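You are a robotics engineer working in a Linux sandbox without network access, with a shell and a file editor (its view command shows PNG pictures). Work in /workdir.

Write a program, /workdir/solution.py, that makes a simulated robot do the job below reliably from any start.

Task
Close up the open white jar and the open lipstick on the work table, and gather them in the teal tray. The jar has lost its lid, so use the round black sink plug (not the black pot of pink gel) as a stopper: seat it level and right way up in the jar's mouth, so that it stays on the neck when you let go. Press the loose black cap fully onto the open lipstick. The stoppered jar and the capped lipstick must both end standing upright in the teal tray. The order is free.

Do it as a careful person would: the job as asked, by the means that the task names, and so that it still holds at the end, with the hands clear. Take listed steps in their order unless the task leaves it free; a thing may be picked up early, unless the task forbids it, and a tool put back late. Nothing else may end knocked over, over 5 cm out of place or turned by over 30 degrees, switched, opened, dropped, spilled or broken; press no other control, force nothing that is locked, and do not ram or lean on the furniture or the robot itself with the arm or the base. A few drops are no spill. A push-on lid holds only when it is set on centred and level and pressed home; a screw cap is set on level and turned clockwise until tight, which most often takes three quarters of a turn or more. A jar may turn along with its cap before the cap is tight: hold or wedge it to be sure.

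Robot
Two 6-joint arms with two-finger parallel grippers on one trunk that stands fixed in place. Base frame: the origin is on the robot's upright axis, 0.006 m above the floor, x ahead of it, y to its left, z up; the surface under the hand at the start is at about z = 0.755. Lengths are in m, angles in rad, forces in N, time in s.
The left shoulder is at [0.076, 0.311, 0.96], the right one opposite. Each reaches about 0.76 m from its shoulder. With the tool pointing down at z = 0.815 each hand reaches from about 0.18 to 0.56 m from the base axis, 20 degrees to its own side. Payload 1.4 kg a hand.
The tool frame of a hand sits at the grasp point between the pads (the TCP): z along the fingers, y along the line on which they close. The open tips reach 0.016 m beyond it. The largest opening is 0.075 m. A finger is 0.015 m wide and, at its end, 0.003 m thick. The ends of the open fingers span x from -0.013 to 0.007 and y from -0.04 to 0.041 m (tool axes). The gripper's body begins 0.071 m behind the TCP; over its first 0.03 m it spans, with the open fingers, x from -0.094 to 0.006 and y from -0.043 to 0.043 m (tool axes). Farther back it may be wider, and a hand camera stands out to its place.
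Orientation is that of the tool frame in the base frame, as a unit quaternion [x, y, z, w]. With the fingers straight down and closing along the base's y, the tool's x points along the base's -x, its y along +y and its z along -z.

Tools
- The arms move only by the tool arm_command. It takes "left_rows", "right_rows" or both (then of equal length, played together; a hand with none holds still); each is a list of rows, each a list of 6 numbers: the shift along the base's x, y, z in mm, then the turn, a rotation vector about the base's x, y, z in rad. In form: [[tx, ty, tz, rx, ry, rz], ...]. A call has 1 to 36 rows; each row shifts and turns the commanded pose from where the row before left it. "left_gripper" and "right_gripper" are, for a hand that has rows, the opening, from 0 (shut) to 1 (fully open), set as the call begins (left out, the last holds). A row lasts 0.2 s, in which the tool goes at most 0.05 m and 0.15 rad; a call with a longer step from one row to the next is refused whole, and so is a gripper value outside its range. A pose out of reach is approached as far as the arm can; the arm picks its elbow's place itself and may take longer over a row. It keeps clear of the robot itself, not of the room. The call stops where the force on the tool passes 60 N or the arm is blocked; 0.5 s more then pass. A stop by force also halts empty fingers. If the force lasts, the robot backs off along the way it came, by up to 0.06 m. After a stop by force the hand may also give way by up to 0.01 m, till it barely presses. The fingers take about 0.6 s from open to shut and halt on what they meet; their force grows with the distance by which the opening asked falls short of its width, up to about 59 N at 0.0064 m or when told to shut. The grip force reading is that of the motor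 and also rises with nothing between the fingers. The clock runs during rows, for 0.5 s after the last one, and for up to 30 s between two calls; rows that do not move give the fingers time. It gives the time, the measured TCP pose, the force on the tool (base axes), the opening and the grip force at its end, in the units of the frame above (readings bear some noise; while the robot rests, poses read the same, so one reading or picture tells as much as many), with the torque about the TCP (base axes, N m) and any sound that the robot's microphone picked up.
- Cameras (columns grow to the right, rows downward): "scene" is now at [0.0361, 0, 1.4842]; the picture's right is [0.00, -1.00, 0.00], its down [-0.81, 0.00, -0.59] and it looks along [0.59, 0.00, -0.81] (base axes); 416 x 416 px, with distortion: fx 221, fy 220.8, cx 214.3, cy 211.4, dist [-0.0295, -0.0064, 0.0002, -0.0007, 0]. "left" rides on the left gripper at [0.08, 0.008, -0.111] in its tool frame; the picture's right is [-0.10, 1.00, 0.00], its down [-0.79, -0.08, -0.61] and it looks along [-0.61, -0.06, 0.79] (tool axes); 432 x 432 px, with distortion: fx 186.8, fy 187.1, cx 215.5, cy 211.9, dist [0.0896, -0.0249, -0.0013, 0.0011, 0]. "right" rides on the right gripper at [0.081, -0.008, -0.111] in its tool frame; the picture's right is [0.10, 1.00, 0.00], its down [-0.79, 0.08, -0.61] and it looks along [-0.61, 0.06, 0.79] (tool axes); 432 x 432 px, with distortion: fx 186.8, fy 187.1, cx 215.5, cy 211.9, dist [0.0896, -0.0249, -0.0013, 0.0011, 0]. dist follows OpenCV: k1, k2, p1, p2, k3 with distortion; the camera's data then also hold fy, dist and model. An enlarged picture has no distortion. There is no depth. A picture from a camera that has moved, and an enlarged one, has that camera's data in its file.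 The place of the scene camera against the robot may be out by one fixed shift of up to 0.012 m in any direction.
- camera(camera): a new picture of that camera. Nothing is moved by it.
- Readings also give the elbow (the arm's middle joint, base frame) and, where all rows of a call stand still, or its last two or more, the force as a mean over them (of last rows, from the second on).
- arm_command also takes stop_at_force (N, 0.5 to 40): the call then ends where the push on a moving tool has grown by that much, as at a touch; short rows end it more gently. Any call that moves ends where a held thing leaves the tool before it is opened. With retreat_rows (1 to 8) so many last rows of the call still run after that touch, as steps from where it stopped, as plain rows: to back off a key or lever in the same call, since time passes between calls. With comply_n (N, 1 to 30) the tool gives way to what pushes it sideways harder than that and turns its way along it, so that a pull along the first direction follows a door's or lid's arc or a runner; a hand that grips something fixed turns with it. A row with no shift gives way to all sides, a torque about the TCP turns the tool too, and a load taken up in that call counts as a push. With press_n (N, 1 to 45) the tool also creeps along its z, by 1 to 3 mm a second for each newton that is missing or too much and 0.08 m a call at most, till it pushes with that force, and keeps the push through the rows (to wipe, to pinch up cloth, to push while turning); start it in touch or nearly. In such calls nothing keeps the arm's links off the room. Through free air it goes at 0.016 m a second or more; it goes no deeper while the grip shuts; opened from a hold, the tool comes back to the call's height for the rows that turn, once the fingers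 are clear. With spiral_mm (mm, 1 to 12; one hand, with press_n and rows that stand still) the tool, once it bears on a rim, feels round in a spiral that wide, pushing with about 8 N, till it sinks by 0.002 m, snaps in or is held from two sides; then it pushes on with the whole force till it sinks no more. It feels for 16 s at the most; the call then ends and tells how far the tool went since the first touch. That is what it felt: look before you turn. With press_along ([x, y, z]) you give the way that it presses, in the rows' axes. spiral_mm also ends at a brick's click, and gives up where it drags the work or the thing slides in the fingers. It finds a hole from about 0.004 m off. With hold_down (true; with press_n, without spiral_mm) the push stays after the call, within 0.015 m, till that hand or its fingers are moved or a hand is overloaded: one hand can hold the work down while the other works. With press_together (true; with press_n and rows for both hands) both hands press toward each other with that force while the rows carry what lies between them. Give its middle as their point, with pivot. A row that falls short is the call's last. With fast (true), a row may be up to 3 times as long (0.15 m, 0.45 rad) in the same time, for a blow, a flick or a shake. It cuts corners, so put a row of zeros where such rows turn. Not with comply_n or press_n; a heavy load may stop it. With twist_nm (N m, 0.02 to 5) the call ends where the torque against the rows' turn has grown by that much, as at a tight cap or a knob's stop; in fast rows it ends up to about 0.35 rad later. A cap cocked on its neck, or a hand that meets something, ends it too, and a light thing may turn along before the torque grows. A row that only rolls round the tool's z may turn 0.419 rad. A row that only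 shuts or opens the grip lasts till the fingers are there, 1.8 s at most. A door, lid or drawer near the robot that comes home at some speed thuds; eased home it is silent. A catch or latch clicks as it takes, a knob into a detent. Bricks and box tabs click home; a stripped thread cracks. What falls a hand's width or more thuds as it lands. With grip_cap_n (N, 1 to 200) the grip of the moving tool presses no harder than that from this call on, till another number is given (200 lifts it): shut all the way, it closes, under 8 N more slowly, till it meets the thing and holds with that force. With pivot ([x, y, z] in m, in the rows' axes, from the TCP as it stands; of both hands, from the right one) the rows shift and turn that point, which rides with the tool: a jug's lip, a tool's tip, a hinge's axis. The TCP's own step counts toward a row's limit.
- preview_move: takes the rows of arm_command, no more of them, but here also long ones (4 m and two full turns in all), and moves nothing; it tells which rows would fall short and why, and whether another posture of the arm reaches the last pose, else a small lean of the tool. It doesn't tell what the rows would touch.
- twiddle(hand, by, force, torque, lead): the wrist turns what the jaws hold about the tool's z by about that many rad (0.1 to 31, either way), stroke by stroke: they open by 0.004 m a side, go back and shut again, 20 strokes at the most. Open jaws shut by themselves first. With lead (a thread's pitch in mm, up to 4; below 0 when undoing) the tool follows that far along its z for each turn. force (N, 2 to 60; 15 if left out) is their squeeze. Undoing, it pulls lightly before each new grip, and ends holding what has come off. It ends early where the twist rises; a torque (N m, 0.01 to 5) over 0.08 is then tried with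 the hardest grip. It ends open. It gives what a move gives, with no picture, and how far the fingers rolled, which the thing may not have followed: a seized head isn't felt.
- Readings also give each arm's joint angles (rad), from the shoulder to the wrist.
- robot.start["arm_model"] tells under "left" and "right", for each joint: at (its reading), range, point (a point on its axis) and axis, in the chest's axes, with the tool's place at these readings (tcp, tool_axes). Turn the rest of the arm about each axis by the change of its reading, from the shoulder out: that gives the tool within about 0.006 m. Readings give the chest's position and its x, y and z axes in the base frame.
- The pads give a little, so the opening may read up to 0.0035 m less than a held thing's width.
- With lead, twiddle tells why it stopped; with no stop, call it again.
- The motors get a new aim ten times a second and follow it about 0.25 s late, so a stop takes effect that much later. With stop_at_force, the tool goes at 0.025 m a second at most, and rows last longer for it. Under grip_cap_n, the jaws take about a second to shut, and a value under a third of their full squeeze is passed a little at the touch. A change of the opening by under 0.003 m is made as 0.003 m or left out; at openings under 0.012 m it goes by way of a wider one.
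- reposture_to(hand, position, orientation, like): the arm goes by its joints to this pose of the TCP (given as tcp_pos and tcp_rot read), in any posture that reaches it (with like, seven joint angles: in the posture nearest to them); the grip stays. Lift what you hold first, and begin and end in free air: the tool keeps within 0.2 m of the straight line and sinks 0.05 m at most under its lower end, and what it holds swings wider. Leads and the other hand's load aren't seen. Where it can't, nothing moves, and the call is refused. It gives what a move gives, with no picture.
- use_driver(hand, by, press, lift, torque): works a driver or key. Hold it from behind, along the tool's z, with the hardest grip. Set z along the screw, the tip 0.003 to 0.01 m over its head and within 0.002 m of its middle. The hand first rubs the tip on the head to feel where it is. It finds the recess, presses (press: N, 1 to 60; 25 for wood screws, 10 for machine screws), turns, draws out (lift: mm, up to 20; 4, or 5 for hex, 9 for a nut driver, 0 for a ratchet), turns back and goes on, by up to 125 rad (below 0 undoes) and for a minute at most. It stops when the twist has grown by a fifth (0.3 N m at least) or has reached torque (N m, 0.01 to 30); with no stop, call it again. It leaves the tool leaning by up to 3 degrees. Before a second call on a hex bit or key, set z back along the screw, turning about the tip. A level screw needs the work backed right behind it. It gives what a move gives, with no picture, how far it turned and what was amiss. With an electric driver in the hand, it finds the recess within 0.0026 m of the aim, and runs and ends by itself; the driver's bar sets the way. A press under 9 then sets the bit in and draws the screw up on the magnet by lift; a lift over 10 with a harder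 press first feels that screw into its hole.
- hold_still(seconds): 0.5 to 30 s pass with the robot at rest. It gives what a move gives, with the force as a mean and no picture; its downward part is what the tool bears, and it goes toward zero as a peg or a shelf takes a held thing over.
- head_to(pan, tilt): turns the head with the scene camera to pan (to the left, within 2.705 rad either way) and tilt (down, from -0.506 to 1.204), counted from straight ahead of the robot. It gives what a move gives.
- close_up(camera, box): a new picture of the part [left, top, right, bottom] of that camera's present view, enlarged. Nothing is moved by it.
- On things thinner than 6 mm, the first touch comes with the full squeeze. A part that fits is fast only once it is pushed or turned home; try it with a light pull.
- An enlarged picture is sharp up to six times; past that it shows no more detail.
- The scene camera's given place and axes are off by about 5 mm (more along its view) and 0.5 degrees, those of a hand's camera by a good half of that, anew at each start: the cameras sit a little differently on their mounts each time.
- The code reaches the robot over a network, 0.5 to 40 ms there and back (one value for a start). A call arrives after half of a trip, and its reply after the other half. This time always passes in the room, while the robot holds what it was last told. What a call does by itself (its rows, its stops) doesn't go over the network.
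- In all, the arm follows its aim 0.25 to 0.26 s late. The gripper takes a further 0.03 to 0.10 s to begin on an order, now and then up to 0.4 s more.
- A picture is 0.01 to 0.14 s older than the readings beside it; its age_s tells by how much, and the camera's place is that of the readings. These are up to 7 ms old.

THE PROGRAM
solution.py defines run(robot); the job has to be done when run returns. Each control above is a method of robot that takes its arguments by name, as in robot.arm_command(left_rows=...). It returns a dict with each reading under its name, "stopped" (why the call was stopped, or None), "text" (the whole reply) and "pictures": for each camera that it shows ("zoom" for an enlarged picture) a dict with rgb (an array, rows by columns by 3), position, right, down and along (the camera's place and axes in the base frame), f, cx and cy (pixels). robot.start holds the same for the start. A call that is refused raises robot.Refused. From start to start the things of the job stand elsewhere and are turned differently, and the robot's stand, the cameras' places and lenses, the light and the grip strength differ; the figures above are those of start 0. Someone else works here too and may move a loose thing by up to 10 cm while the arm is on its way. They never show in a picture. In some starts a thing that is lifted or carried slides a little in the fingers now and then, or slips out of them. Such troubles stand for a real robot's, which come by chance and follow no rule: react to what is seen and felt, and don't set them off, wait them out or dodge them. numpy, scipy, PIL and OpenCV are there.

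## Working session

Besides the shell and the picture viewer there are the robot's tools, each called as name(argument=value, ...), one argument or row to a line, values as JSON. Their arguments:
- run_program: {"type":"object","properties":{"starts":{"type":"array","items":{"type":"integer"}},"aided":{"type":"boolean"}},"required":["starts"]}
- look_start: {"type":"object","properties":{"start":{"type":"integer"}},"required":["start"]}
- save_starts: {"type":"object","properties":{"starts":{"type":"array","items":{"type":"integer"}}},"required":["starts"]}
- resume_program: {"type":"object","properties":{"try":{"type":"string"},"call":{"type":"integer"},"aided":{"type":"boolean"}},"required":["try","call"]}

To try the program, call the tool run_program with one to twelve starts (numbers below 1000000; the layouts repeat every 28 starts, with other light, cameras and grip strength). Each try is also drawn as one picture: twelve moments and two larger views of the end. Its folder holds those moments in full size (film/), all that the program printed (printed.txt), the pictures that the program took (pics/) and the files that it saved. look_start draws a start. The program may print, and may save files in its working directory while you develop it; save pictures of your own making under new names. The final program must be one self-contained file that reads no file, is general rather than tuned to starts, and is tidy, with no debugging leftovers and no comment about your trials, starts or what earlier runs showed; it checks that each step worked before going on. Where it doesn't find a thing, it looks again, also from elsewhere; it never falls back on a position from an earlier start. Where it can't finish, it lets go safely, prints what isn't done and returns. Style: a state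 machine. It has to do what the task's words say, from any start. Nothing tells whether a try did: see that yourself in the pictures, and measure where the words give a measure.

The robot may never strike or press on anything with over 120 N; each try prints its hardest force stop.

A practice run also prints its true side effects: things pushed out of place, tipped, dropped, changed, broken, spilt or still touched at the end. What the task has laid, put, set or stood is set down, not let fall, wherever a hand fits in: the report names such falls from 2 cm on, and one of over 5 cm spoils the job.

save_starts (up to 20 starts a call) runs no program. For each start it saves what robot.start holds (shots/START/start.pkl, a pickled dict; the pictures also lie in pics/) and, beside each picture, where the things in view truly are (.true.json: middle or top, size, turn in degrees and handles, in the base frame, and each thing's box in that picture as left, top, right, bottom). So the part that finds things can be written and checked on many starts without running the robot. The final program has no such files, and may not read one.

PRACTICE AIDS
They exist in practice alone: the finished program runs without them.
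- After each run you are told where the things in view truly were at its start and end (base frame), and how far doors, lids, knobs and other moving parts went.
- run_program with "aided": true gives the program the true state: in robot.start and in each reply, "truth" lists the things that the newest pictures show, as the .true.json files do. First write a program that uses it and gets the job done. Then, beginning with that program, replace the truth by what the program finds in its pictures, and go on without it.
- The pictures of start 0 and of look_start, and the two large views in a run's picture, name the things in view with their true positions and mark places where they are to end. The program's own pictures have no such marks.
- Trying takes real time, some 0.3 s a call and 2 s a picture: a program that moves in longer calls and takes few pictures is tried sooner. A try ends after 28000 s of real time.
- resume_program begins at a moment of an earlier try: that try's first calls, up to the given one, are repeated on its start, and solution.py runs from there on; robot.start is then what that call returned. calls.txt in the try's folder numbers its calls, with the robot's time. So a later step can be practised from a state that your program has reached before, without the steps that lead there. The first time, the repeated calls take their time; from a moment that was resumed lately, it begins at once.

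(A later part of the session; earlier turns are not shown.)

```bash
cd /workdir && cat dev/p1_*.py dev/p2_*.py
```

```text
"""Cap the lipstick, stopper the white jar with the sink plug, and stand both in the teal tray.

Things are found by sliding colour templates of their shapes over enlarged pictures, and are
measured by fitting the shapes' outlines to the edges there. The arms are soft and their readings
are off, so every fine move is made relative to what the hand's own camera sees. The job itself is
a state machine (class Job) that looks at the table again after every step.
"""
import collections
import contextlib
import functools
import itertools

import cv2
import numpy as np
from scipy.spatial import cKDTree
from scipy.spatial.transform import Rotation

MM = 0.001
DEG = np.pi / 180
UP = np.array([0.0, 0.0, 1.0])
COMPASS = np.arange(0, 360, 15) * DEG
LEVEL = 0.76            # the table top by definition; the cameras' and arms' heights are fitted to it
CRUISE = LEVEL + 0.15   # an empty hand passes over everything at this height


# ------------------------------------------------------------------------------------ geometry

def turn(vector):
    """Rotation matrix of a rotation vector."""
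    return cv2.Rodrigues(np.asarray(vector, float))[0]


def turn_vector(matrix):
    return Rotation.from_matrix(matrix).as_rotvec()


def norm(vector):
    return float(np.linalg.norm(vector))


def wrap(angle, period=2 * np.pi):
    return (angle + period / 2) % period - period / 2


def swing(source, target):
    """The shortest rotation that takes one unit vector to another."""
    axis = np.cross(source, target)
    return turn(axis / max(norm(axis), 1e-9) * np.arctan2(norm(axis), np.dot(source, target)))


class Pose:
    """A position p and an orientation R."""

    def __init__(self, p=(0, 0, 0), R=None):
        self.p = np.array(p, float)
        self.R = np.eye(3) if R is None else R

    def __matmul__(self, other):
        return Pose(self.p + self.R @ other.p, self.R @ other.R)

    def apply(self, points):
        return np.asarray(points) @ self.R.T + self.p

    def inverse(self):
        return Pose(-self.p @ self.R, self.R.T)

    def shifted(self, shift):
        return Pose(self.p + shift, self.R)

    def raised(self, height):
        return self.shifted(UP * height)

    def at_height(self, z):
        return self.raised(z - self.p[2])

    def stepped(self, step):
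        """This pose after a shift (step[:3]) and a turn about its own origin (step[3:])."""
        return Pose(self.p + step[:3], turn(step[3:]) @ self.R)

    def step_to(self, other):
        return np.r_[other.p - self.p, turn_vector(other.R @ self.R.T)]

    def levelled(self):
        return Pose(self.p, swing(self.R[:, 2], UP) @ self.R)

    @property
    def tilt(self):
        return float(np.arccos(np.clip(self.R[2, 2], -1, 1)))

    @property
    def lying(self):
        return abs(self.R[2, 2]) < 0.9

    @property
    def yaw(self):
        """The compass direction of the x axis, or of the z axis if that is lying."""
        return float(np.arctan2(*self.R[1::-1, 2 if self.lying else 0]))


# -------------------------------------------------------------------------------------- shapes

def lathed(*profile, sides=48):
    """Points of a round solid, from (radius, height) pairs in mm."""
    a = np.linspace(0, 2 * np.pi, sides, endpoint=False)
    return np.vstack([np.c_[r * np.cos(a), r * np.sin(a), np.full_like(a, z)] for r, z in profile]) * MM


def boxed(length, width, corner, *profile):
    """Points of a box with round corners, from (inset, height) pairs in mm."""
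    a = np.concatenate([np.linspace(0, np.pi / 2, 7) + k * np.pi / 2 for k in range(4)])
    centres = np.repeat([[1, 1], [-1, 1], [-1, -1], [1, -1]], 7, axis=0) * [length / 2 - corner, width / 2 - corner]
    return np.vstack([np.c_[centres + (corner - inset) * np.c_[np.cos(a), np.sin(a)], np.full_like(a, z)]
                      for inset, z in profile]) * MM


def rounded_block(width, low, high, radius):
    a = np.linspace(0, np.pi / 2, 5)
    insets, rises = radius * (1 - np.sin(a)), radius * (1 - np.cos(a))
    return boxed(width, width, radius, *zip(insets, low + rises), *zip(insets, high - rises))


class Shape:
    """Convex coloured parts stacked along z, with the origin in the middle of the foot."""

    def __init__(self, name, parts, marks, period=None, grip=(0, 0)):
        self.name = name
        self.parts = parts          # (colour, points)
        self.marks = marks          # the colours by which it is found
        self.period = period        # the turn after which it looks the same; None if round
        self.grip_height, self.grip_width = np.multiply(grip, MM)
        self.points = np.vstack([points for _, points in parts])
        self.height = self.points[:, 2].max()
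        self.radius = np.linalg.norm(self.points[:, :2], axis=1).max()
        self.middle = UP * self.height / 2
        self.rests = [0, 90 * DEG] if self.height > 2 * self.radius else [0]            # the tilts at which it can rest
        self.boxes = np.array([[self.points.min(axis=0), self.points.max(axis=0)]])     # what a hand keeps clear of

    def resting(self, tilt, yaws=None):
        """Poses in which it rests on z = 0 at this tilt, with its middle above the origin."""
        if yaws is None:
            yaws = COMPASS if tilt else COMPASS[COMPASS < (self.period or DEG)]
        for yaw in yaws:
            rotation = turn(UP * yaw) @ turn([0, tilt, 0])
            yield self.grounded(Pose(-rotation @ self.middle, rotation))

    def grounded(self, pose):
        return pose.raised(-pose.apply(self.points)[:, 2].min())


def fingers(width, rack=True):
    """The two fingers at this opening and, roughly, the rack that they ride on, in the tool's frame."""
    tip = [[5.5, 0, 16], [6, 2.6, 16], [-5.5, 0, 16]]
    knuckle = [[-21, 0, -2], [4, 0, -2], [5.5, 7.7, -10.7]]
    root = [[-40.4, 0, -45], [2, 0, -45], [4.2, 23.3, -45]]
    parts = [("black", (np.array(points) * MM + [0, width / 2, 0]) * [1, side, 1])
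             for side in (1, -1) for points in (tip + knuckle, knuckle + root)]
    if rack:
        parts.append(("black", np.array(list(itertools.product((-40, 15), (-45, 45), (-75, -61)))) * MM))
    return Shape("fingers", parts, ["black"])


SHOULDER, SLEEVE_TOP = 30 * MM, 46.2 * MM       # heights on the lipstick
TRAY_FLOOR, TRAY_INSIDE = 3.5 * MM, np.array([68, 48]) * MM

CAP = Shape("cap", [("black", rounded_block(19.6, 0, 44, 2.7))], ["black"], 90 * DEG, grip=(28, 19.6))
LIPSTICK = Shape("open lipstick", [("gold", rounded_block(19, 0, 29.8, 2.75)),
                                   ("gold", lathed((7, 29.8), (7, 46.2), sides=12)),
                                   ("red", lathed((5.4, 46.2), (5.4, 59.8), (1.8, 66.3), sides=12))],
                 ["gold", "red"], 90 * DEG, grip=(24, 19))
CAPPED = Shape("capped lipstick", [("gold", rounded_block(19, 0, 29.8, 2.75)),
                                   ("black", rounded_block(19.6, 30.3, 74.3, 2.7))],
               ["gold", "black"], 90 * DEG, grip=(50, 19.6))
PLUG = Shape("plug", [("black", lathed((23.6, 0), (23.6, 4.2), (18.8, 7))),
                      ("chrome", lathed((4.8, 7), (4.8, 17))),
                      ("chrome", lathed((5, 17), (9.9, 19), (9.9, 22.2), (6.6, 26.3), (1, 27)))],
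             ["black"], grip=(22, 20))
JAR = Shape("jar", [("white", lathed((21.9, 0), (28.1, 5.7), (28.1, 42.6), (21.9, 60))),
                    ("navy", lathed((23.1, 57.6), (24.8, 58.3), (25.5, 60), (24.8, 61.7))),
                    ("white", lathed((22.55, 61), (22.55, 80.4))),
                    ("hollow", lathed((20, 80.4)))], ["navy", "hollow", "bright"], grip=(28, 56))
TRAY = Shape("tray", [("teal", boxed(149.8, 109.9, 6, (0.85, 0), (0, 18), (1, 19.9)))], ["teal"], 180 * DEG)
TRAY.boxes = MM * np.array([[[68, -55, 0], [75, 55, 20]], [[-75, -55, 0], [-68, 55, 20]],
                            [[-75, 48, 0], [75, 55, 20]], [[-75, -55, 0], [75, -48, 20]]])

# The lids, what they go on, and the heights at which they can come to sit there.
PERCHES = {CAP: (LIPSTICK, [SHOULDER, SLEEVE_TOP]), PLUG: (JAR, [JAR.height])}
```

```bash
cd /workdir && cat dev/p3_*.py
```

```text
# -------------------------------------------------------------------------------------- vision

def tones(rgb):
    """Logarithms of brightness, of red over green and of green over blue."""
    log = np.log(np.asarray(rgb, np.float32) + 10)
    return np.stack([log.max(axis=-1), log[..., 0] - log[..., 1], log[..., 1] - log[..., 2]], axis=-1)


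def ramp(x, zero, one):
    return np.clip((x - zero) / (one - zero), 0, 1)


# How much a pixel looks like each colour, from its tones relative to those of the table.
# The lipstick's black and gold mirror the tray, so both may have a teal tint.
COLOURS = {
    "wood": lambda v, r, y: ramp(np.maximum(abs(r), abs(y)), 0.2, 0.1) * ramp(v, -0.8, -0.6),
    "black": lambda v, r, y: (ramp(v, -0.55, -0.95) * ramp(r, 0.5, 0.25) * ramp(y, 0.6, 0.3)
                              * np.maximum(ramp(r, -0.7, -0.5), ramp(v, -1.15, -1.5))),
    "gold": lambda v, r, y: ramp(y - 0.45 * np.minimum(r, 0), 0.2, 0.55) * ramp(r, 0.7, 0.45),
    "red": lambda v, r, y: ramp(r, 0.4, 0.7) * ramp(y, 0.3, 0.0),
    "navy": lambda v, r, y: (ramp(r + y - 0.45 * ramp(v, -0.8, -1.3), -0.45, -0.8)
                             * ramp(y - r, 0.3, 0.1) * ramp(v, -0.1, -0.4)),
    "teal": lambda v, r, y: ramp(r, -0.35, -0.6) * ramp(y - r, -0.1, 0.1) * ramp(y, 0.2, 0.0),
    "hollow": lambda v, r, y: ramp(v, -0.15, -0.55) * ramp(r + y, 0.1, -0.1) * ramp(r + y, -1.0, -0.75),
    "bright": lambda v, r, y: ramp(v, -0.6, -0.3) * ramp(r + y, -0.1, -0.25) * ramp(r, -0.5, -0.35),
}


def table_tone(rgb, expected=None):
    """The tones of the wooden table top in a picture."""
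    t = tones(rgb[::4, ::4]).reshape(-1, 3)
    if expected is None:
        wood = (t[:, 1] + t[:, 2] > 0.1) & (t[:, 1] < 0.55) & (t[:, 1] > -0.15) & (t[:, 2] < 0.7)
        wood &= t[:, 0] > np.percentile(t[:, 0], 90) - 0.45
    else:
        wood = (np.abs(t[:, 1:] - expected[1:]).max(axis=1) < 0.15) & (t[:, 0] > expected[0] - 0.9)
    if wood.mean() < 0.04:
        return np.median(t, axis=0) if expected is None else expected
    return np.median(t[wood], axis=0)


def slack(across=0.0, height=0.0, tilt=0.0, yaw=0.0):
    """How far a pose may be off, from mm and degrees."""
    return np.maximum(np.r_[across * MM, across * MM, height * MM, tilt * DEG, tilt * DEG, yaw * DEG], 1e-6)


class Body:
    """A shape at a pose, and how well the pictures bear that out."""

    def __init__(self, shape, pose, doubt=None):
        self.shape, self.pose = shape, pose
        self.doubt = doubt          # None: only hides other things, and is not fitted
        self.match = 0.0            # agreement of the colours, 0 to 1
        self.support = 0.0          # share of the outline that lies on edges

    @property
    def middle(self):
        return self.pose.apply(self.shape.middle)

    @property
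    def points(self):
        return self.pose.apply(self.shape.points)

    @property
    def score(self):
        return self.match * self.support

    def within(self, across, height, tilt, yaw):
        """Set the doubt, in mm and degrees. A round thing that stands upright shows no turn."""
        self.doubt = slack(across, height, tilt, yaw if self.shape.period or self.pose.lying else 0)
        return self

    def parts_seen_from(self, eye):
        """The parts from back to front, in the colours that they show from there.

        Seen at a low angle, the uppermost face of the lipstick's case is a mirror, and the jar's mouth is not dark.
        The jar's side takes on the table's tint unless it lies facing the lamps."""
        eye, up = self.pose.inverse().apply(eye), np.round(self.pose.R[2])
        parts = sorted(self.shape.parts, key=lambda part: -abs(part[1][:, 2].mean() - eye[2]))
        if self.shape in (CAP, CAPPED) or self.shape is LIPSTICK and self.pose.lying:
            heights = self.shape.points @ up
            face = self.shape.points[heights > heights.max() - MM]
            sight = eye - face.mean(axis=0)
            if sight @ up < np.sin(35 * DEG) * norm(sight):
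                parts.append(("gloss", face))
        if self.shape is JAR:
            sight = eye - UP * JAR.height
            if sight[2] < np.sin(30 * DEG) * norm(sight):
                parts = [part for part in parts if part[0] != "hollow"]
            if self.pose.lying:
                parts = [("bright" if colour == "white" else colour, points) for colour, points in parts]
        return parts

    def distances(self, points):
        local = self.pose.inverse().apply(points)
        if self.shape.period is None:
            local = np.c_[np.hypot(local[:, 0], local[:, 1]), np.zeros(len(local)), local[:, 2]]
        local, low, high = local[:, None], self.shape.boxes[:, 0], self.shape.boxes[:, 1]
        return np.linalg.norm(local - np.clip(local, low, high), axis=2).min(axis=1)


class View:
    """An undistorted picture. The camera sits at `mount` on whatever has the pose `pose`."""

    def __init__(self, picture, pose, mount, doubt, table=None):
        self.rgb = np.asarray(picture["rgb"], np.float32)
        self.f, self.centre = picture["f"], np.array([picture["cx"], picture["cy"]])
        self.size = self.rgb.shape[0]
        self.pose, self.mount, self.doubt = pose, mount, doubt
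        self.table = table_tone(self.rgb, table)
        self._tones = tones(cv2.GaussianBlur(self.rgb, (0, 0), 0.6)) - self.table
        self._maps = {}

    @property
    def camera(self):
        return self.pose @ self.mount

    def project(self, points):
        local = self.camera.inverse().apply(points)
        return local[..., :2] / np.maximum(local[..., 2:], 0.01) * self.f + self.centre

    def ray(self, pixel):
        return self.camera.R @ np.r_[(pixel - self.centre) / self.f, 1]

    def on_level(self, pixel, z):
        ray, origin = self.ray(pixel), self.camera.p
        return origin + ray * (z - origin[2]) / min(ray[2], -0.05)

    def scale(self, point):
        """Pixels per metre at a point."""
        return self.f / max(self.camera.inverse().apply(point)[2], 0.01)

    def colour(self, name):
        if name not in self._maps:
            self._maps[name] = COLOURS[name](*np.moveaxis(self._tones, -1, 0)).astype(np.float32)
        return self._maps[name]


def layers(view, bodies):
    """(body, colour, outline in space, outline in the picture) of all parts, back to front."""
    result = []
    for body in bodies:
        for colour, points in body.parts_seen_from(view.camera.p):
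            points = body.pose.apply(points)
            pixels = view.project(points)
            hull = cv2.convexHull(pixels.astype(np.float32), returnPoints=False)[:, 0]
            result.append((body, colour, points[hull], pixels[hull]))
    return result


def paint(parts, size, origin=0, zoom=1.0):
    """A picture of which part is in front at each pixel; len(parts) where there is none."""
    image = np.full((size[1], size[0]), len(parts), np.uint8)
    for index, (_, _, _, pixels) in enumerate(parts):
        corners = (pixels + 0.5) * zoom - 0.5 - origin
        cv2.fillConvexPoly(image, np.round(corners * 16).astype(np.int32), index, shift=4)
    return image


def slide(view, body, reach, scene=None):
    """Slide a body's colour template up to `reach` pixels; return the best match and its shift."""
    parts = layers(view, scene or [body])
    own = np.vstack([pixels for owner, _, _, pixels in parts if owner is body])
    zoom = 1 / max(1, round(view.scale(body.middle) * MM))
    band = max(2, round(3 * MM * view.scale(body.middle) * zoom))
    low = np.floor(own.min(axis=0) * zoom).astype(int) - band - 1
    size = np.ceil(own.max(axis=0) * zoom).astype(int) + band + 2 - low
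    reach = int(reach * zoom) + 1
    if size.max() > 3 * view.size:
        return 0.0, np.zeros(2)
    labels = paint(parts, size, low, zoom)
    first = [owner for owner, *_ in parts].index(body)
    window = np.float32([[1, 0, reach - low[0]], [0, 1, reach - low[1]]])
    disc = cv2.getStructuringElement(cv2.MORPH_ELLIPSE, (2 * band + 1, 2 * band + 1))
    score = 1.0
    for mark in body.shape.marks:
        inside = np.float32([owner is body and colour == mark for owner, colour, *_ in parts] + [0])[labels]
        telling = np.float32([colour not in (mark, "chrome", "gloss") and (owner is body or index < first)
                              for index, (owner, colour, *_) in enumerate(parts)] + [1])[labels]
        around = cv2.dilate(inside, disc) * telling
        if inside.sum() < 8 or around.sum() < 8:
            continue
        seen = cv2.resize(view.colour(mark), None, fx=zoom, fy=zoom, interpolation=cv2.INTER_AREA)
        seen = cv2.warpAffine(seen, window, tuple(int(n) for n in size + 2 * reach), flags=cv2.INTER_NEAREST,
                              borderValue=0.4)
        contrast = cv2.matchTemplate(seen, inside / inside.sum() - around / around.sum(), cv2.TM_CCORR)
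        score = score * np.maximum(contrast, 1e-4) ** (0.5 if len(body.shape.marks) > 1 else 1)
    if np.isscalar(score):
        return 0.0, np.zeros(2)
    _, best, _, place = cv2.minMaxLoc(score)
    return best, (np.array(place) - reach) / zoom


class Edges:
    """Points on a body's visible outline in one view, and the edges that lie across each."""

    STEP = 0.5      # pixels between samples across the outline
    KEEP = 4        # edges kept for each point
    BLURRED = {"red": "gold", "gloss": "black"}     # borders that reflections make unreliable
    ALONE = {"black": 0.3, "teal": 1.0}             # how surely a colour does not go on beyond the outline

    def __init__(self, view, body, parts, labels, reach):
        self.view, self.body = view, body
        colours = np.array([colour for _, colour, *_ in parts] + ["none"])
        spacing = np.clip(view.scale(body.middle) * 0.8 * MM, 1.5, 5.0)
        rows = [self._trace(index, part, colours, labels, spacing, reach)
                for index, part in enumerate(parts) if part[0] is body]
        points, self.pixels, self.normals, self.offsets, self.strengths = (np.concatenate(x) for x in zip(*rows))
        self.local = body.pose.inverse().apply(points)

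    def _trace(self, index, part, colours, labels, spacing, reach):
        _, colour, corners, outline = part
        sides = np.roll(outline, -1, axis=0) - outline
        lengths = np.linalg.norm(sides, axis=1) + 1e-9
        ends = np.cumsum(lengths)
        at = np.arange(spacing / 2, ends[-1], spacing)
        side = np.searchsorted(ends, at)
        share = 1 - (ends[side] - at) / lengths[side]
        points = corners[side] + (np.roll(corners, -1, axis=0) - corners)[side] * share[:, None]
        normals = sides[side, ::-1] * [1, -1] / lengths[side, None]
        pixels = self.view.project(points)

        def label(distance):
            x, y = np.clip(np.round(pixels + normals * distance).astype(int), 0, self.view.size - 1).T
            return labels[y, x]

        outer = label(2.0)
        keep = (label(-1.0) == index) & (colours[outer] != colour) & ((outer < index) | (colours[outer] == "none"))
        keep &= colours[outer] != self.BLURRED.get(colour)
        keep &= ((pixels > 3) & (pixels < self.view.size - 4)).all(axis=1)
        return (points[keep], pixels[keep], normals[keep], *self._search(colour, pixels[keep], normals[keep], reach))

    def _search(self, colour, pixels, normals, reach):
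        if not len(pixels):
            return np.zeros((2, 0, self.KEEP))
        along = np.arange(-reach - 3, reach + 3.01, self.STEP)
        line = pixels[:, None] + normals[:, None] * along[None, :, None]
        beside = (normals[:, ::-1] * [1, -1])[:, None]
        profile = np.mean([cv2.remap(self.view.rgb, (line + beside * k).astype(np.float32), None, cv2.INTER_LINEAR,
                                     borderMode=cv2.BORDER_REPLICATE) for k in (-1, 0, 1)], axis=0)
        profile = cv2.GaussianBlur(profile, (5, 1), 0.9)
        change = np.linalg.norm(np.gradient(profile, self.STEP, axis=1), axis=2)
        before, here, after = change[:, 3:-5], change[:, 4:-4], change[:, 5:-3]
        sharpness = here - 0.5 * np.minimum(change[:, :-8], change[:, 8:])
        peaks = (here >= before) & (here > after)
        strength = ramp(sharpness / (profile[:, 4:-4].max(axis=2) + 20), 0.02, 0.2) * peaks
        if colour in COLOURS:
            like = COLOURS[colour](*np.moveaxis(tones(profile) - self.view.table, -1, 0))
            if colour in ("black", "navy", "hollow"):
                light = np.log(profile.sum(axis=2) + 30)
                strength *= ramp(light[:, 5:-3] - light[:, 3:-5], -0.03, 0.03)
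            strength *= (0.15 + 0.85 * like[:, :-8]) * (1 - self.ALONE.get(colour, 0.85) * like[:, 8:])
        bend = np.minimum(before - 2 * here + after, -1e-6)
        offset = along[4:-4] + self.STEP * np.clip((before - after) / (2 * bend), -0.5, 0.5)
        best = np.argsort(-strength, axis=1)[:, :self.KEEP]
        return np.take_along_axis(offset, best, 1), np.take_along_axis(strength, best, 1)

    def misses(self, width):
        """For each point: pixels to its likeliest edge, and how far that edge is trusted."""
        moved = ((self.view.project(self.body.pose.apply(self.local)) - self.pixels) * self.normals).sum(axis=1)
        gaps = self.offsets - moved[:, None]
        likelihood = self.strengths * np.exp(-0.5 * (gaps / width) ** 2)
        rows, best = np.arange(len(gaps)), likelihood.argmax(axis=1)
        return gaps[rows, best], likelihood[rows, best] / (likelihood[rows, best] + 0.15)

    def slopes(self):
        """How each point moves across the outline with a step of the body, and with one of the view."""
        camera, points = self.view.camera, self.body.pose.apply(self.local)
        local = camera.inverse().apply(points)
        depth = local[:, 2:]
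        pull = np.c_[self.normals, -(self.normals * local[:, :2]).sum(axis=1, keepdims=True) / depth]
        pull = pull * self.view.f / depth @ camera.R.T
        return (np.c_[pull, np.cross(points - self.body.pose.p, pull)],
                -np.c_[pull, np.cross(points - self.view.pose.p, pull)])

    @property
    def support(self):
        gaps, trust = self.misses(1.5)
        limit = max(1.0, 0.3 * MM * self.view.scale(self.body.middle))
        return float(np.mean((np.abs(gaps) < limit) & (trust > 0.15))) if len(gaps) >= 12 else 0.0


def fit(views, bodies, reach=2.5 * MM):
    """Adjust bodies (listed back to front) and views, each within its doubt, until outlines lie on edges.

    Returns the final Edges by (view, body)."""
    fitted = [body for body in bodies if body.doubt is not None]
    nodes = fitted + views
    priors = [node.pose for node in nodes]
    stiffness = np.concatenate([node.doubt for node in nodes]) ** -2.0
    slot = {node: np.arange(6 * i, 6 * i + 6) for i, node in enumerate(nodes)}
    for share in (1.0, 0.6, 0.3, 0.12, 0.05):
        traced, widths = {}, {}
        for view in views:
            parts = layers(view, bodies)
            labels = paint(parts, (view.size, view.size))
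            for body in fitted:
                widths[view, body] = max(0.7, 0.7 * share * reach * view.scale(body.middle))
                traced[view, body] = Edges(view, body, parts, labels, int(2.5 * widths[view, body]) + 2)
        for _ in range(4):
            normal = np.diag(stiffness)
            pull = stiffness * np.concatenate([node.pose.step_to(prior) for node, prior in zip(nodes, priors)])
            for (view, body), edges in traced.items():
                gaps, trust = edges.misses(widths[view, body])
                slopes, slots = np.hstack(edges.slopes()), np.r_[slot[body], slot[view]]
                noise = np.hypot(1.5 * widths[view, body], 0.5 * MM * view.scale(body.middle))
                weighted = slopes.T * trust / noise ** 2
                normal[np.ix_(slots, slots)] += weighted @ slopes
                pull[slots] += weighted @ gaps
            step = np.linalg.solve(normal, pull)
            for node in nodes:
                node.pose = node.pose.stepped(step[slot[node]])
    for body in fitted:
        body.support = traced[views[0], body].support
        body.match = slide(views[0], body, 0, bodies)[0]
    return traced


def best_fit(view, scene, body, guesses, reach):
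    """Fit a body from each guess, first within a wide reach, and keep the best result. The first guess is favoured."""
    results = []
    for body.pose in guesses:
        if reach:
            fit([view], scene, reach)
        fit([view], scene)
        rank = body.match ** 0.5 * body.support ** 3 * (1 if results else 1.3)
        results.append((rank, body.pose, body.match, body.support))
        if body.match > 0.5 and body.support > 0.92:
            break
    _, body.pose, body.match, body.support = max(results, key=lambda result: result[0])


def sweep(view, shape, tilt, level, cells=3):
    """Search a whole view for a shape that rests at this tilt and level; best first."""
    found = []
    for cell in itertools.product(range(cells), repeat=2):
        pixel = (np.array(cell) + 0.5) * view.size / cells
        trials = []
        for pose in shape.resting(tilt):
            body = Body(shape, pose.raised(level))
            body.pose = body.pose.shifted(view.on_level(pixel, body.middle[2]) - body.middle)
            body.match, shift = slide(view, body, view.size / cells / 2)
            body.pose = body.pose.shifted(view.on_level(pixel + shift, body.middle[2]) - body.middle)
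            trials.append(body)
        found.append(max(trials, key=lambda body: body.match))
    return sorted(found, key=lambda body: -body.match)
```

```bash
cd /workdir && cat dev/p4_*.py
```

```text
# ---------------------------------------------------------------------------------------- arms

class Setback(Exception):
    """A step did not work out; the job takes stock and tries again."""


def camera_pose(picture):
    axes = np.c_[picture["right"], picture["down"], picture["along"]]
    return Pose(picture["position"], Rotation.from_matrix(axes).as_matrix())


def attitude(heading, lean):
    """The tool's orientation with the fingers leaning from straight down toward a heading."""
    return turn(UP * heading) @ turn([0, np.pi - lean, 0])


def heading_of(rotation):
    return np.arctan2(-rotation[0, 1], rotation[1, 1])


def hand_spheres(width):
    """Centres (tool frame) and radii of balls around the fingers and, with a margin, the body and the camera."""
    half = width / 2 / MM
    finger = [[0, half + 1, 11, 5], [-5, half + 1, -4, 8], [-14, half + 4, -28, 15], [-20, half + 8, -52, 22]]
    one_side = np.array(finger + [[-18, 22, -95, 30], [-85, 20, -85, 42], [90, 4, -124, 44]]) * MM
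    balls = np.vstack([one_side, one_side * [1, -1, 1, 1]])
    return balls[:, :3], balls[:, 3]


def squared(held):
    """The nearest pose (tool frame) in which a held thing sits square and centred between the pads."""
    angle = np.arctan2(held.pose.R[1, 1], held.pose.R[1, 0])
    if held.shape.period:
        angle -= wrap(angle, held.shape.period)
    face = held.pose.R @ turn(UP * angle)[:, 0]
    return Pose(held.pose.p * [1, 0, 1], swing(face, [0, 1, 0]) @ held.pose.R)


class Arm:
    """One arm. `reading` is the pose that the robot reports; all other poses are corrected by sight."""

    JOINTS = [0, 1, 3, 4, 5, 6]
    FINE = [0, 1, 3]                                        # among these: shoulder yaw, shoulder pitch, wrist pitch
    EASY = np.array([0, 0.4, 1.6, 0.7, 1.57, 0])            # a posture far from all limits
    STIFFNESS = np.array([80, 80, 80, 10, 10, 10])          # N m / rad
    PLAY = 12 * MM                                          # how far the command travels up or down before the arm does
    OPENING = 75 * MM
    PAD = np.array([-2, 0, 6]) * MM                         # where the fingers pinch, in the tool's frame

    def __init__(self, robot, side):
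        self.robot, self.side = robot, side
        self.sign = 1 if side == "left" else -1
        model = robot.start["arm_model"][side]
        chest = Pose(robot.start["chest position"], Rotation.from_matrix(robot.start["chest axes"]).as_matrix().T)
        self.zero, self.limits = np.array(model["at"])[self.JOINTS], np.array(model["range"])[self.JOINTS]
        self.limits[2, 0] = 0.5                             # the elbow stays bent
        self.pivots = chest.apply(model["point"])[self.JOINTS]
        self.axes = [chest.R @ model["axis"][j] / norm(model["axis"][j]) for j in self.JOINTS]
        self.tool = chest @ Pose(model["tcp"], Rotation.from_matrix(model["tool_axes"]).as_matrix().T)
        self.error = np.zeros(6)                            # the step from the reading to the true pose
        self.proven = np.zeros(6)                           # that step at the end of the last errand
        self.held = None                                    # a Body in the tool's frame
        self.parked = self.calibrated = False
        self.heard = ""                                     # the sounds so far
        self.read(robot.start)
        self.mount = self.reading.inverse() @ camera_pose(robot.start["pictures"][side])

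    def read(self, reply):
        rotation = Rotation.from_quat(reply[self.side + "_tcp_rot"]).as_matrix()
        self.reading = Pose(reply[self.side + "_tcp_pos"], rotation)
        self.width = reply[self.side + "_gripper_width"]
        self.heard += str(reply.get("heard") or "")

    @property
    def pose(self):
        return self.reading.stepped(self.error)

    @property
    def load(self):
        """The pose of the held thing."""
        return self.pose @ self.held.pose

    def heading_to(self, point):
        return np.arctan2(*(point - self.pivots[0])[1::-1])

    def chain(self, angles):
        """The tool's pose at these joint angles, and its Jacobian."""
        link, axes, pivots = Pose(), [], []
        for axis, pivot, angle in zip(self.axes, self.pivots, angles - self.zero):
            axes.append(link.R @ axis)
            pivots.append(link.apply(pivot))
            rotation = turn(axis * angle)
            link = link @ Pose(pivot - rotation @ pivot, rotation)
        tool = link @ self.tool
        return tool, np.c_[np.cross(axes, tool.p - pivots), axes].T

    def posture(self, pose):
        """The joint angles for a pose, and by how much they stay off their limits (below 0: out of reach)."""
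        angles = self.EASY.copy()
        for _ in range(16):
            tool, jacobian = self.chain(angles)
            miss = tool.step_to(pose)
            if norm(miss) < 1e-4:
                return angles, min((angles - self.limits[:, 0]).min(), (self.limits[:, 1] - angles).min())
            step = np.linalg.solve(jacobian.T @ jacobian + 1e-5 * np.eye(6), jacobian.T @ miss)
            angles += step * min(1, 0.5 / np.abs(step).max())
        return angles, -1.0

    def reaches(self, *poses, margin=0.2):
        return all(self.posture(pose.stepped(-self.error))[1] > margin for pose in poses)

    def hemmed_in(self, shift):
        """Whether the other arm would be in the way of this shift."""
        return "other arm" in self.robot.preview_move(**{self.side + "_rows": [[*(shift / MM), 0, 0, 0]]})["text"]

    def step(self, step, pace=30 * MM, **options):
        """Shift (step[:3]) and turn (step[3:]) the commanded pose, easing in and out."""
        count = min(36, int(1.6 * max(norm(step[:3]) / pace, norm(step[3:]) / 0.13)) + 1)
        shares = np.sin((np.arange(count) + 0.5) * np.pi / count)
        options[self.side + "_rows"] = np.outer(shares / shares.sum(), np.r_[step[:3] / MM, step[3:]]).tolist()
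        reply = self.robot.arm_command(**options)
        self.read(reply)
        if self.held and self.width < 0.4 * self.held.shape.grip_width:
            name, self.held = self.held.shape.name, None
            raise Setback(f"the {name} slipped out of the fingers")
        if reply["stopped"]:
            raise Setback(f"the {self.side} arm was stopped: {reply['stopped']}")

    def shift(self, shift):
        self.step(np.r_[shift, 0, 0, 0], 15 * MM)

    def move(self, goal, pace=30 * MM, within=np.inf):
        """Go to a pose. Friction leaves the arm short, so top the move up, but by no more than friction explains."""
        self.parked = False
        halfway = self.pose.stepped(self.pose.step_to(goal) / 2)
        by_joints = self.chain((self.posture(self.pose)[0] + self.posture(goal)[0]) / 2)[0]
        if norm(halfway.step_to(by_joints)[3:]) > 120 * DEG and self.reaches(self.pose, goal, margin=-0.2):
            self.step(self.pose.step_to(Pose(halfway.p, by_joints.R)), pace)        # the wrist has to roll the long way
        self.step(self.pose.step_to(goal), pace)
        extra = np.zeros(3)
        for _ in range(3):
            if norm(goal.p - self.pose.p) < within or norm(extra) > self.PLAY:
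                break
            extra += goal.p - self.pose.p
            self.step(self.pose.step_to(goal), pace)

    def park(self):
        """Go aside, out of the head's view."""
        if not self.parked:
            if self.pose.p[2] < CRUISE:
                self.move(self.pose.at_height(CRUISE + 10 * MM))
            self.move(Pose([0.22, 0.47 * self.sign, 1.0], attitude(0, 0)), 45 * MM)
            self.parked, self.error = True, self.proven

    def grip(self, width, force=200):
        self.step(np.zeros(6), grip_cap_n=force, **{self.side + "_gripper": min(1.0, width / self.OPENING)})

    def levers(self):
        """How the tool, and how the foot of its load, move with each joint."""
        jacobian = self.chain(self.posture(self.reading)[0])[1]
        return jacobian, jacobian[:3] + np.cross(jacobian[3:].T, self.load.p - self.pose.p).T

    def nudge(self, shift):
        """Shift the load a little with as few joints as possible, since each of them sticks and slips."""
        jacobian, foot = self.levers()
        self.step(jacobian[:, self.FINE] @ np.linalg.solve(foot[:, self.FINE], shift), 15 * MM)

    @property
    def arc(self):
        """How the load moves when the shoulder alone raises it by one unit."""
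        arc = self.levers()[1][:, 1]
        return arc / arc[2]

    def ease_up(self, height):
        """Raise the load by the shoulder alone. In a straight move the other joints start first and drag it."""
        start = self.load.p[2]
        for _ in range(14):
            if self.load.p[2] < start + height:
                self.nudge(self.arc * 3 * MM)

    def push(self, force):
        """Bear down by so many more newtons. The soft joints give unevenly, so the step is not vertical."""
        jacobian, foot = self.levers()
        self.step(jacobian @ (foot[2] * -force / self.STIFFNESS), 6 * MM)
```

```bash
cd /workdir && cat dev/p5_*.py
```

```text
# ------------------------------------------------------------------------- what is on the table

class Table:
    """What the cameras have shown of the things, in the frame of the head's camera."""

    SURE = {TRAY: 0.4, JAR: 0.14, PLUG: 0.62, LIPSTICK: 0.3, CAPPED: 0.3, CAP: 0.38}    # least score of a find

    def __init__(self, robot, arms):
        self.robot, self.arms = robot, arms
        self.head = None        # pose of the head's camera
        self.tone = None        # colour of the table top
        self.things = {}        # Body by Shape, where last seen
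        self.missing = set()    # the shapes that the latest look did not find
        self.leeway = 50 * MM   # how far an arm can be from where it is thought to be
        self.clutter = None     # tree of the points that are not bare table, apart from those things
        self.dark = None        # tree of the black ones among them
        self.props = None       # tree of those among them that lie behind the table's front edge

    def pose_of(self, shape):
        """The pose of a thing; None stands for the table itself."""
        if shape and shape not in self.things.keys() - self.missing:
            raise Setback(f"cannot find the {shape.name}")
        return self.things[shape].pose if shape else Pose()

    def other(self, arm):
        return next(other for other in self.arms if other is not arm)

    # ---- pictures

    def clear_view(self):
        for arm in self.arms:
            if not arm.held:
                arm.park()

    def zoom(self, camera, pose, mount, points, margin=0.0):
        """An enlarged view of some points with a margin around them."""
        lens = self.robot.start["pictures"][camera]
        size = len(lens["rgb"])
        local = (pose @ mount).inverse().apply(points)
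        depth = np.maximum(local[:, 2:], 0.03)
        rays = np.clip(np.vstack([(local[:, :2] + side * margin) / depth for side in (-1, 1)]), -1.2, 1.2)
        spread = (rays ** 2).sum(axis=1, keepdims=True)
        distortion = 1 + lens["dist"][0] * spread + lens["dist"][1] * spread ** 2
        pixels = rays * distortion * lens["f"] + [lens["cx"], lens["cy"]]
        half = int(np.clip(np.ptp(pixels, axis=0).max() / 2, size / 12, size / 2))
        x, y = (int(n) for n in np.clip((pixels.min(axis=0) + pixels.max(axis=0)) / 2, half, size - half))
        reply = self.robot.close_up(camera=camera, box=[x - half, y - half, x + half, y + half])
        return View(reply["pictures"]["zoom"], pose, mount, slack(), self.tone)

    def head_view(self, points, margin):
        return self.zoom("scene", self.head, Pose(), points, margin)

    def hand_view(self, arm, points, margin):
        return self.zoom(arm.side, arm.pose, arm.mount, points, margin)

    def overview(self):
        return [self.head_view([[0.435, y, LEVEL]], 0.22) for y in (0.22, 0, -0.22)]

    def scene(self, view, body):
        """A body among the other known things, back to front."""
        others = [Body(shape, thing.pose) for shape, thing in self.things.items()
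                  if shape not in (body.shape, TRAY, *self.missing)
                  and view.camera.inverse().apply(thing.points)[:, 2].min() > 15 * MM]
        return sorted(others + [body], key=lambda thing: -norm(thing.middle - view.camera.p))

    # ---- setting up

    def aim_head(self):
        self.robot.head_to(pan=0.0, tilt=1.05)
        self.head = camera_pose(self.robot.camera(camera="scene")["pictures"]["scene"])
        self.tone = self.head_view([[0.43, 0, LEVEL]], 0.15).table

    def calibrate(self, arm):
        """Find where a hand's camera really sits, from how it sees the fingers."""
        body = Body(fingers(arm.width, rack=False), arm.pose, slack(4, 4))
        view = self.hand_view(arm, arm.pose.apply([[0, 0, 8 * MM]]), arm.width / 2 + 16 * MM)
        for reach in (8 * MM, 2 * MM):
            fit([view], [body], reach)
        arm.calibrated = body.support > 0.5
        if arm.calibrated:
            arm.mount = body.pose.inverse() @ view.camera

    # ---- finding things

    def measure(self, view, body, reach, turns=()):
        """Move a body to where a view shows it, up to `reach` away, also trying it turned by these angles."""
        scene = self.scene(view, body)
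        shift = slide(view, body, reach * view.scale(body.middle), scene)[1]
        slid = body.pose.shifted(view.on_level(view.project(body.middle) + shift, body.middle[2]) - body.middle)
        guesses = [body.pose, slid] + [Pose(slid.p, turn(UP * angle) @ slid.R) for angle in turns]
        best_fit(view, scene, body, guesses, 5 * MM if body.shape is TRAY else 0)
        return body

    def confirm(self, look, shape, pose, trust=1.0):
        """Measure a thing in a close view of where it is expected; None if it is not there."""
        body = Body(shape, pose).within(10, 0 if self.things else 15, 0, 15)
        turns = np.radians([-22, 22, 45] if shape.period == 90 * DEG and not pose.lying else [])
        self.measure(look(body.points, 25 * MM), body, 15 * MM, turns)
        return body if body.score * trust > self.SURE[shape] and body.support > 0.45 else None

    def revisit(self, shape):
        """Look for a thing where it was last seen, and for a lid also on what it belongs to."""
        if shape in self.things and (body := self.confirm(self.head_view, shape, self.things[shape].pose, 1.6)):
            return body
        vessel, heights = PERCHES.get(shape, (None, []))
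        for height in heights if vessel in self.things else []:
            perch = self.things[vessel].pose @ Pose(UP * height)
            body = self.confirm(self.head_view, shape, perch, 1.3)
            if body and norm(body.pose.p - perch.p) < 0.4 * vessel.radius:
                return body
        return None

    def lookouts(self):
        """Cameras with their views of the table: the head's, the head's closer and wider, then each hand's."""
        look = self.head_view
        yield look, self.overview()
        yield look, [look([[x, y, LEVEL]], 0.17) for x in (0.33, 0.58) for y in np.linspace(-0.5, 0.5, 5)]
        for arm in self.arms:
            self.other(arm).park()
            arm.move(Pose([0.4, 0.3 * arm.sign, LEVEL + 0.2], attitude(-75 * DEG * arm.sign, 10 * DEG)))
            if TRAY not in self.missing:
                with contextlib.suppress(Setback):
                    self.sight(arm, TRAY, 70 * MM, tilt=4, afar=True)
            look = functools.partial(self.hand_view, arm)
            yield look, [look([[0.45, y * arm.sign, LEVEL]], 0.17) for y in (0.2, 0, -0.25)]

    def plausible(self, body):
        """A thing can be neither inside another nor where there has always been clutter."""
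        others = [thing for shape, thing in self.things.items() if shape not in (body.shape, TRAY, *self.missing)]
        if body.shape is not TRAY and any(thing.distances([body.middle])[0] < 4 * MM for thing in others):
            return False
        return not self.clutter or np.mean(self.clutter.query((body.points + body.middle)[:, :2] / 2)[0] < 4 * MM) < 0.3

    def search(self, shape, look, views):
        """The best find of a shape in some views, or None."""
        hints = []
        for view, tilt in itertools.product(views, shape.rests):
            trust = 1.0 if not tilt else 0.9 if self.clutter else 0.6
            for body in filter(self.plausible, sweep(view, shape, tilt, LEVEL)[:4]):
                self.measure(view, body.within(10, 0 if self.things else 15, 0, 10), 5 * MM)
                hints.append((body.score * trust, body.pose, trust))
        hints = sorted(hints, key=lambda hint: -hint[0])[:4]
        finds = [self.confirm(look, shape, pose, trust) for score, pose, trust in hints
                 if score > 0.7 * max(self.SURE[shape], hints[0][0])]
        return max(filter(None, finds), key=lambda body: body.score, default=None)

    def enter(self, shape, body):
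        if body:
            self.things[shape] = body
            self.missing.discard(shape)
        else:
            self.missing.add(shape)

    def forget_all_but(self, shapes):
        self.things = {shape: thing for shape, thing in self.things.items() if shape in shapes}
        self.missing.intersection_update(shapes)

    def take_stock(self, shapes, effort=None):
        """Look for each of these things where it is likely to be, and if need be from so many lookouts."""
        self.clear_view()
        for shape in reversed(shapes):
            self.enter(shape, self.revisit(shape))
        lookouts = itertools.islice(self.lookouts(), effort)
        while self.missing.intersection(shapes) and (lookout := next(lookouts, None)):
            look, views = lookout
            for shape in [shape for shape in shapes if shape in self.missing]:
                body = self.search(shape, look, views)
                if body and not self.things:        # the first find tells how high the head is above the table
                    rise = LEVEL - body.points[:, 2].min()
                    self.head = self.head.raised(rise)
                    for node in views + [body]:
                        node.pose = node.pose.raised(rise)
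                self.enter(shape, body)
        self.clear_view()

    def map_clutter(self):
        grid = np.dstack(np.meshgrid(np.arange(0.1, 0.85, 5 * MM), np.arange(-0.6, 0.6, 5 * MM), LEVEL))
        taken, black, bare = np.zeros((3, *grid.shape[:2]), bool)
        for view in self.overview():
            parts = layers(view, self.things.values())
            known = cv2.dilate(np.uint8(paint(parts, (view.size, view.size)) < len(parts)), np.ones((11, 11)))
            foreign = cv2.medianBlur(np.uint8((view.colour("wood") < 0.5) & (known == 0)), 5)
            x, y = np.moveaxis(np.clip(np.round(view.project(grid)).astype(int) + 1, 0, view.size + 1), 2, 0)
            taken |= np.pad(foreign, 1)[y, x] > 0
            black |= np.pad(foreign * view.colour("black"), 1)[y, x] > 0.5
            bare |= np.pad(view.colour("wood"), 1)[y, x] > 0.5
        on_table = taken & (np.cumsum(bare, axis=1) > 12)
        self.clutter, self.dark, self.props = (cKDTree(grid[where, :2]) for where in (taken, black, on_table))

    # ---- guiding a hand

    def sight(self, arm, shape, reach, tilt=0.3, afar=False):
        """Correct an arm's pose by where its camera sees a resting thing, up to `reach` from the expected place.

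        Close up, a correction larger than the arm's error can be means that the thing has moved."""
        known = self.things[shape].pose
        body = Body(shape, known).within(reach / MM, reach / MM, tilt, 2 + tilt)
        view = self.hand_view(arm, body.points, reach + 3 * MM)
        scene = self.scene(view, body) + self.hand(arm)
        shift = slide(view, body, reach * view.scale(body.middle), scene)[1]
        slid = known.shifted(view.camera.R[:, :2] @ shift / view.scale(body.middle))
        guesses = [known, slid, slid.raised(6 * MM)]        # a shadow draws the template toward the foot
        best_fit(view, scene, body, guesses, max(4 * MM, 0.2 * shape.radius) if reach > 10 * MM else 0)
        if body.support < (0.5 if shape is TRAY else 0.45) or body.match < 0.2:
            raise Setback(f"the {shape.name} is not where it was")
        error = arm.reading.step_to(known @ body.pose.inverse() @ arm.pose)
        if not afar and norm((error - arm.proven)[:3]) > self.leeway:
            self.leeway += 8 * MM       # should this recur, it is the arm that is off
            raise Setback(f"the {shape.name} has been moved")
        arm.error = error

    def prove(self, arm):
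        """Two things have agreed on this arm's error, which is mostly the head camera's and so common to both arms."""
        other = self.other(arm)
        if not arm.proven.any():
            other.proven = other.error = np.r_[arm.error[:3], 0, 0, 0]
            self.leeway = 35 * MM
        arm.proven = arm.error

    @staticmethod
    def hand(arm):
        held = [Body(arm.held.shape, arm.load)] if arm.held else []
        return held + [Body(fingers(arm.width), arm.pose)]

    def sight_load(self, arm):
        """Measure how the held thing sits in the fingers, in which it may have slid down."""
        hand = Pose(R=turn(-UP * heading_of(arm.pose.R)) @ arm.pose.R)      # turned so that the fingers close along y
        shape, seat = arm.held.shape, hand @ squared(arm.held)
        body = Body(shape, seat, np.r_[3 * MM, 0.7 * MM, 3 * MM, 1 * DEG, 2 * DEG, 1 * DEG])
        scene = [body, Body(fingers(arm.width), hand)]
        view = self.zoom(arm.side, hand, arm.mount, np.vstack([body.points, body.points - UP * 15 * MM]), 8 * MM)

        def likeness(pose):
            body.pose = pose
            return slide(view, body, 1.5 * MM * view.scale(body.middle), scene)[0]

        slid = max((seat.raised(-slip * MM) for slip in range(-9, 33, 3)), key=likeness)
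        best_fit(view, scene, body, [seat, slid, slid.raised(6 * MM)], 4 * MM)
        if body.support < 0.45 or body.match < 0.2:
            raise Setback(f"cannot make out the {shape.name} in the fingers")
        arm.held.pose = hand.inverse() @ body.pose

    def sight_pair(self, arm, helper, free):
        """Measure the held cap against the lipstick from two sides.

        While the lipstick stands `free` it shows which way is up; after that the resting helper does."""
        cap, hand = self.hand(arm)
        known = self.things[LIPSTICK]
        stick = Body(LIPSTICK, known.pose, slack(3, 3, 3, 3))
        cap.doubt = slack(2, 2, 3, 0.5) if free else slack(0.5, 1, 0, 0)
        points = np.vstack([stick.points, cap.points])
        views = [self.hand_view(viewer, points, 5 * MM) for viewer in (arm, helper)]
        views[1].doubt = slack(2, 2, 1, 1) if free else slack(1, 1, 0.1, 0.1)
        edges = fit(views, [stick, cap, hand], 4 * MM)
        note('helper', edges[views[1], stick].support, edges[views[1], cap].support)
        if min(stick.support, cap.support, edges[views[1], stick].support) < 0.35:
            raise Setback("lost sight of the lipstick under the cap")
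        if free and edges[views[1], cap].support < 0.45:
            raise Setback("no clear side view of the cap")
        anchor = known.pose @ stick.pose.inverse() if free else helper.pose @ views[1].pose.inverse()
        arm.held.pose = arm.pose.inverse() @ cap.pose
        known.pose = anchor @ stick.pose
        for viewer, view in zip((arm, helper), views):
            viewer.error = viewer.reading.step_to(anchor @ view.pose)

    # ---- room

    def clearance(self, pose, width, ignore, held=None):
        """The least distance from a hand at this pose, and from what it holds, to the things and the table."""
        centres, radii = hand_spheres(width)
        centres = pose.apply(centres)
        least = (centres[:, 2] - radii - LEVEL)[radii > 20 * MM].min()
        if held:
            points = pose.apply(held.points[::3])
            centres, radii = np.vstack([centres, points]), np.r_[radii, np.zeros(len(points))]
        return min([least] + [(thing.distances(centres) - radii).min()
                              for shape, thing in self.things.items() if shape not in ignore])

    def elbow_room(self, pose, width):
        """The least distance from the low parts of a hand to the other things on the table, whatever their height."""
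        centres, radii = hand_spheres(width)
        centres = pose.apply(centres)
        low = centres[:, 2] - radii < LEVEL + 75 * MM
        return min(self.props.query(centres[low, :2])[0] - radii[low], default=1.0) if self.props else 1.0

    def openness(self, eye, point, ignore):
        """The least distance from a line of sight to the things that could block it."""
        line = np.linspace(eye, point, 30)
        return min([1.0] + [thing.distances(line).min()
                            for shape, thing in self.things.items() if shape not in ignore + [TRAY]])

    def murk(self, eye, points):
        """The share of some points that an eye sees against something black."""
        behind = eye + (points - eye) * (LEVEL - eye[2]) / (points[:, 2:] - eye[2])
        gaps = self.dark.query(behind[:, :2])[0] if self.dark else np.inf
        if PLUG in self.things:
            gaps = np.minimum(gaps, self.things[PLUG].distances(behind))
        return np.mean(gaps < 15 * MM)

    def free_spot(self, near, shape, avoid):
        """A point on the table close to `near` with room for a thing, and off the points to avoid."""
        offsets = np.arange(-0.12, 0.121, 0.015)
        spots = np.array(list(itertools.product(near[0] + offsets, near[1] + offsets, [LEVEL])))
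        room = [self.clutter.query(spots[:, :2])[0]] if self.clutter else []
        room += [np.linalg.norm((spots - point)[:, :2], axis=1) for point in avoid]
        for other, thing in self.things.items():
            if other is not shape:
                outline = cv2.convexHull(thing.points[:, :2].astype(np.float32))
                room.append([-cv2.pointPolygonTest(outline, (x, y), True) for x, y, _ in spots])
        crowding = np.maximum(0, 1.5 * shape.radius + 20 * MM - np.min(room, axis=0))
        return spots[np.argmin(np.linalg.norm(spots - near, axis=1) + 10 * crowding)]

    def is_on(self, shape, onto):
        """Whether a thing was just seen upright in the tray, or level and centred on the jar."""
        if not {shape, onto} <= self.things.keys() - self.missing:
            return False
        place = self.pose_of(onto).inverse() @ self.pose_of(shape)
        if onto is JAR:
            return place.tilt < 5 * DEG and norm(place.p - UP * JAR.height) < 3.2 * MM
        return place.tilt < 5 * DEG and (np.abs(place.p[:2]) < TRAY_INSIDE - 0.6 * shape.radius).all()
```

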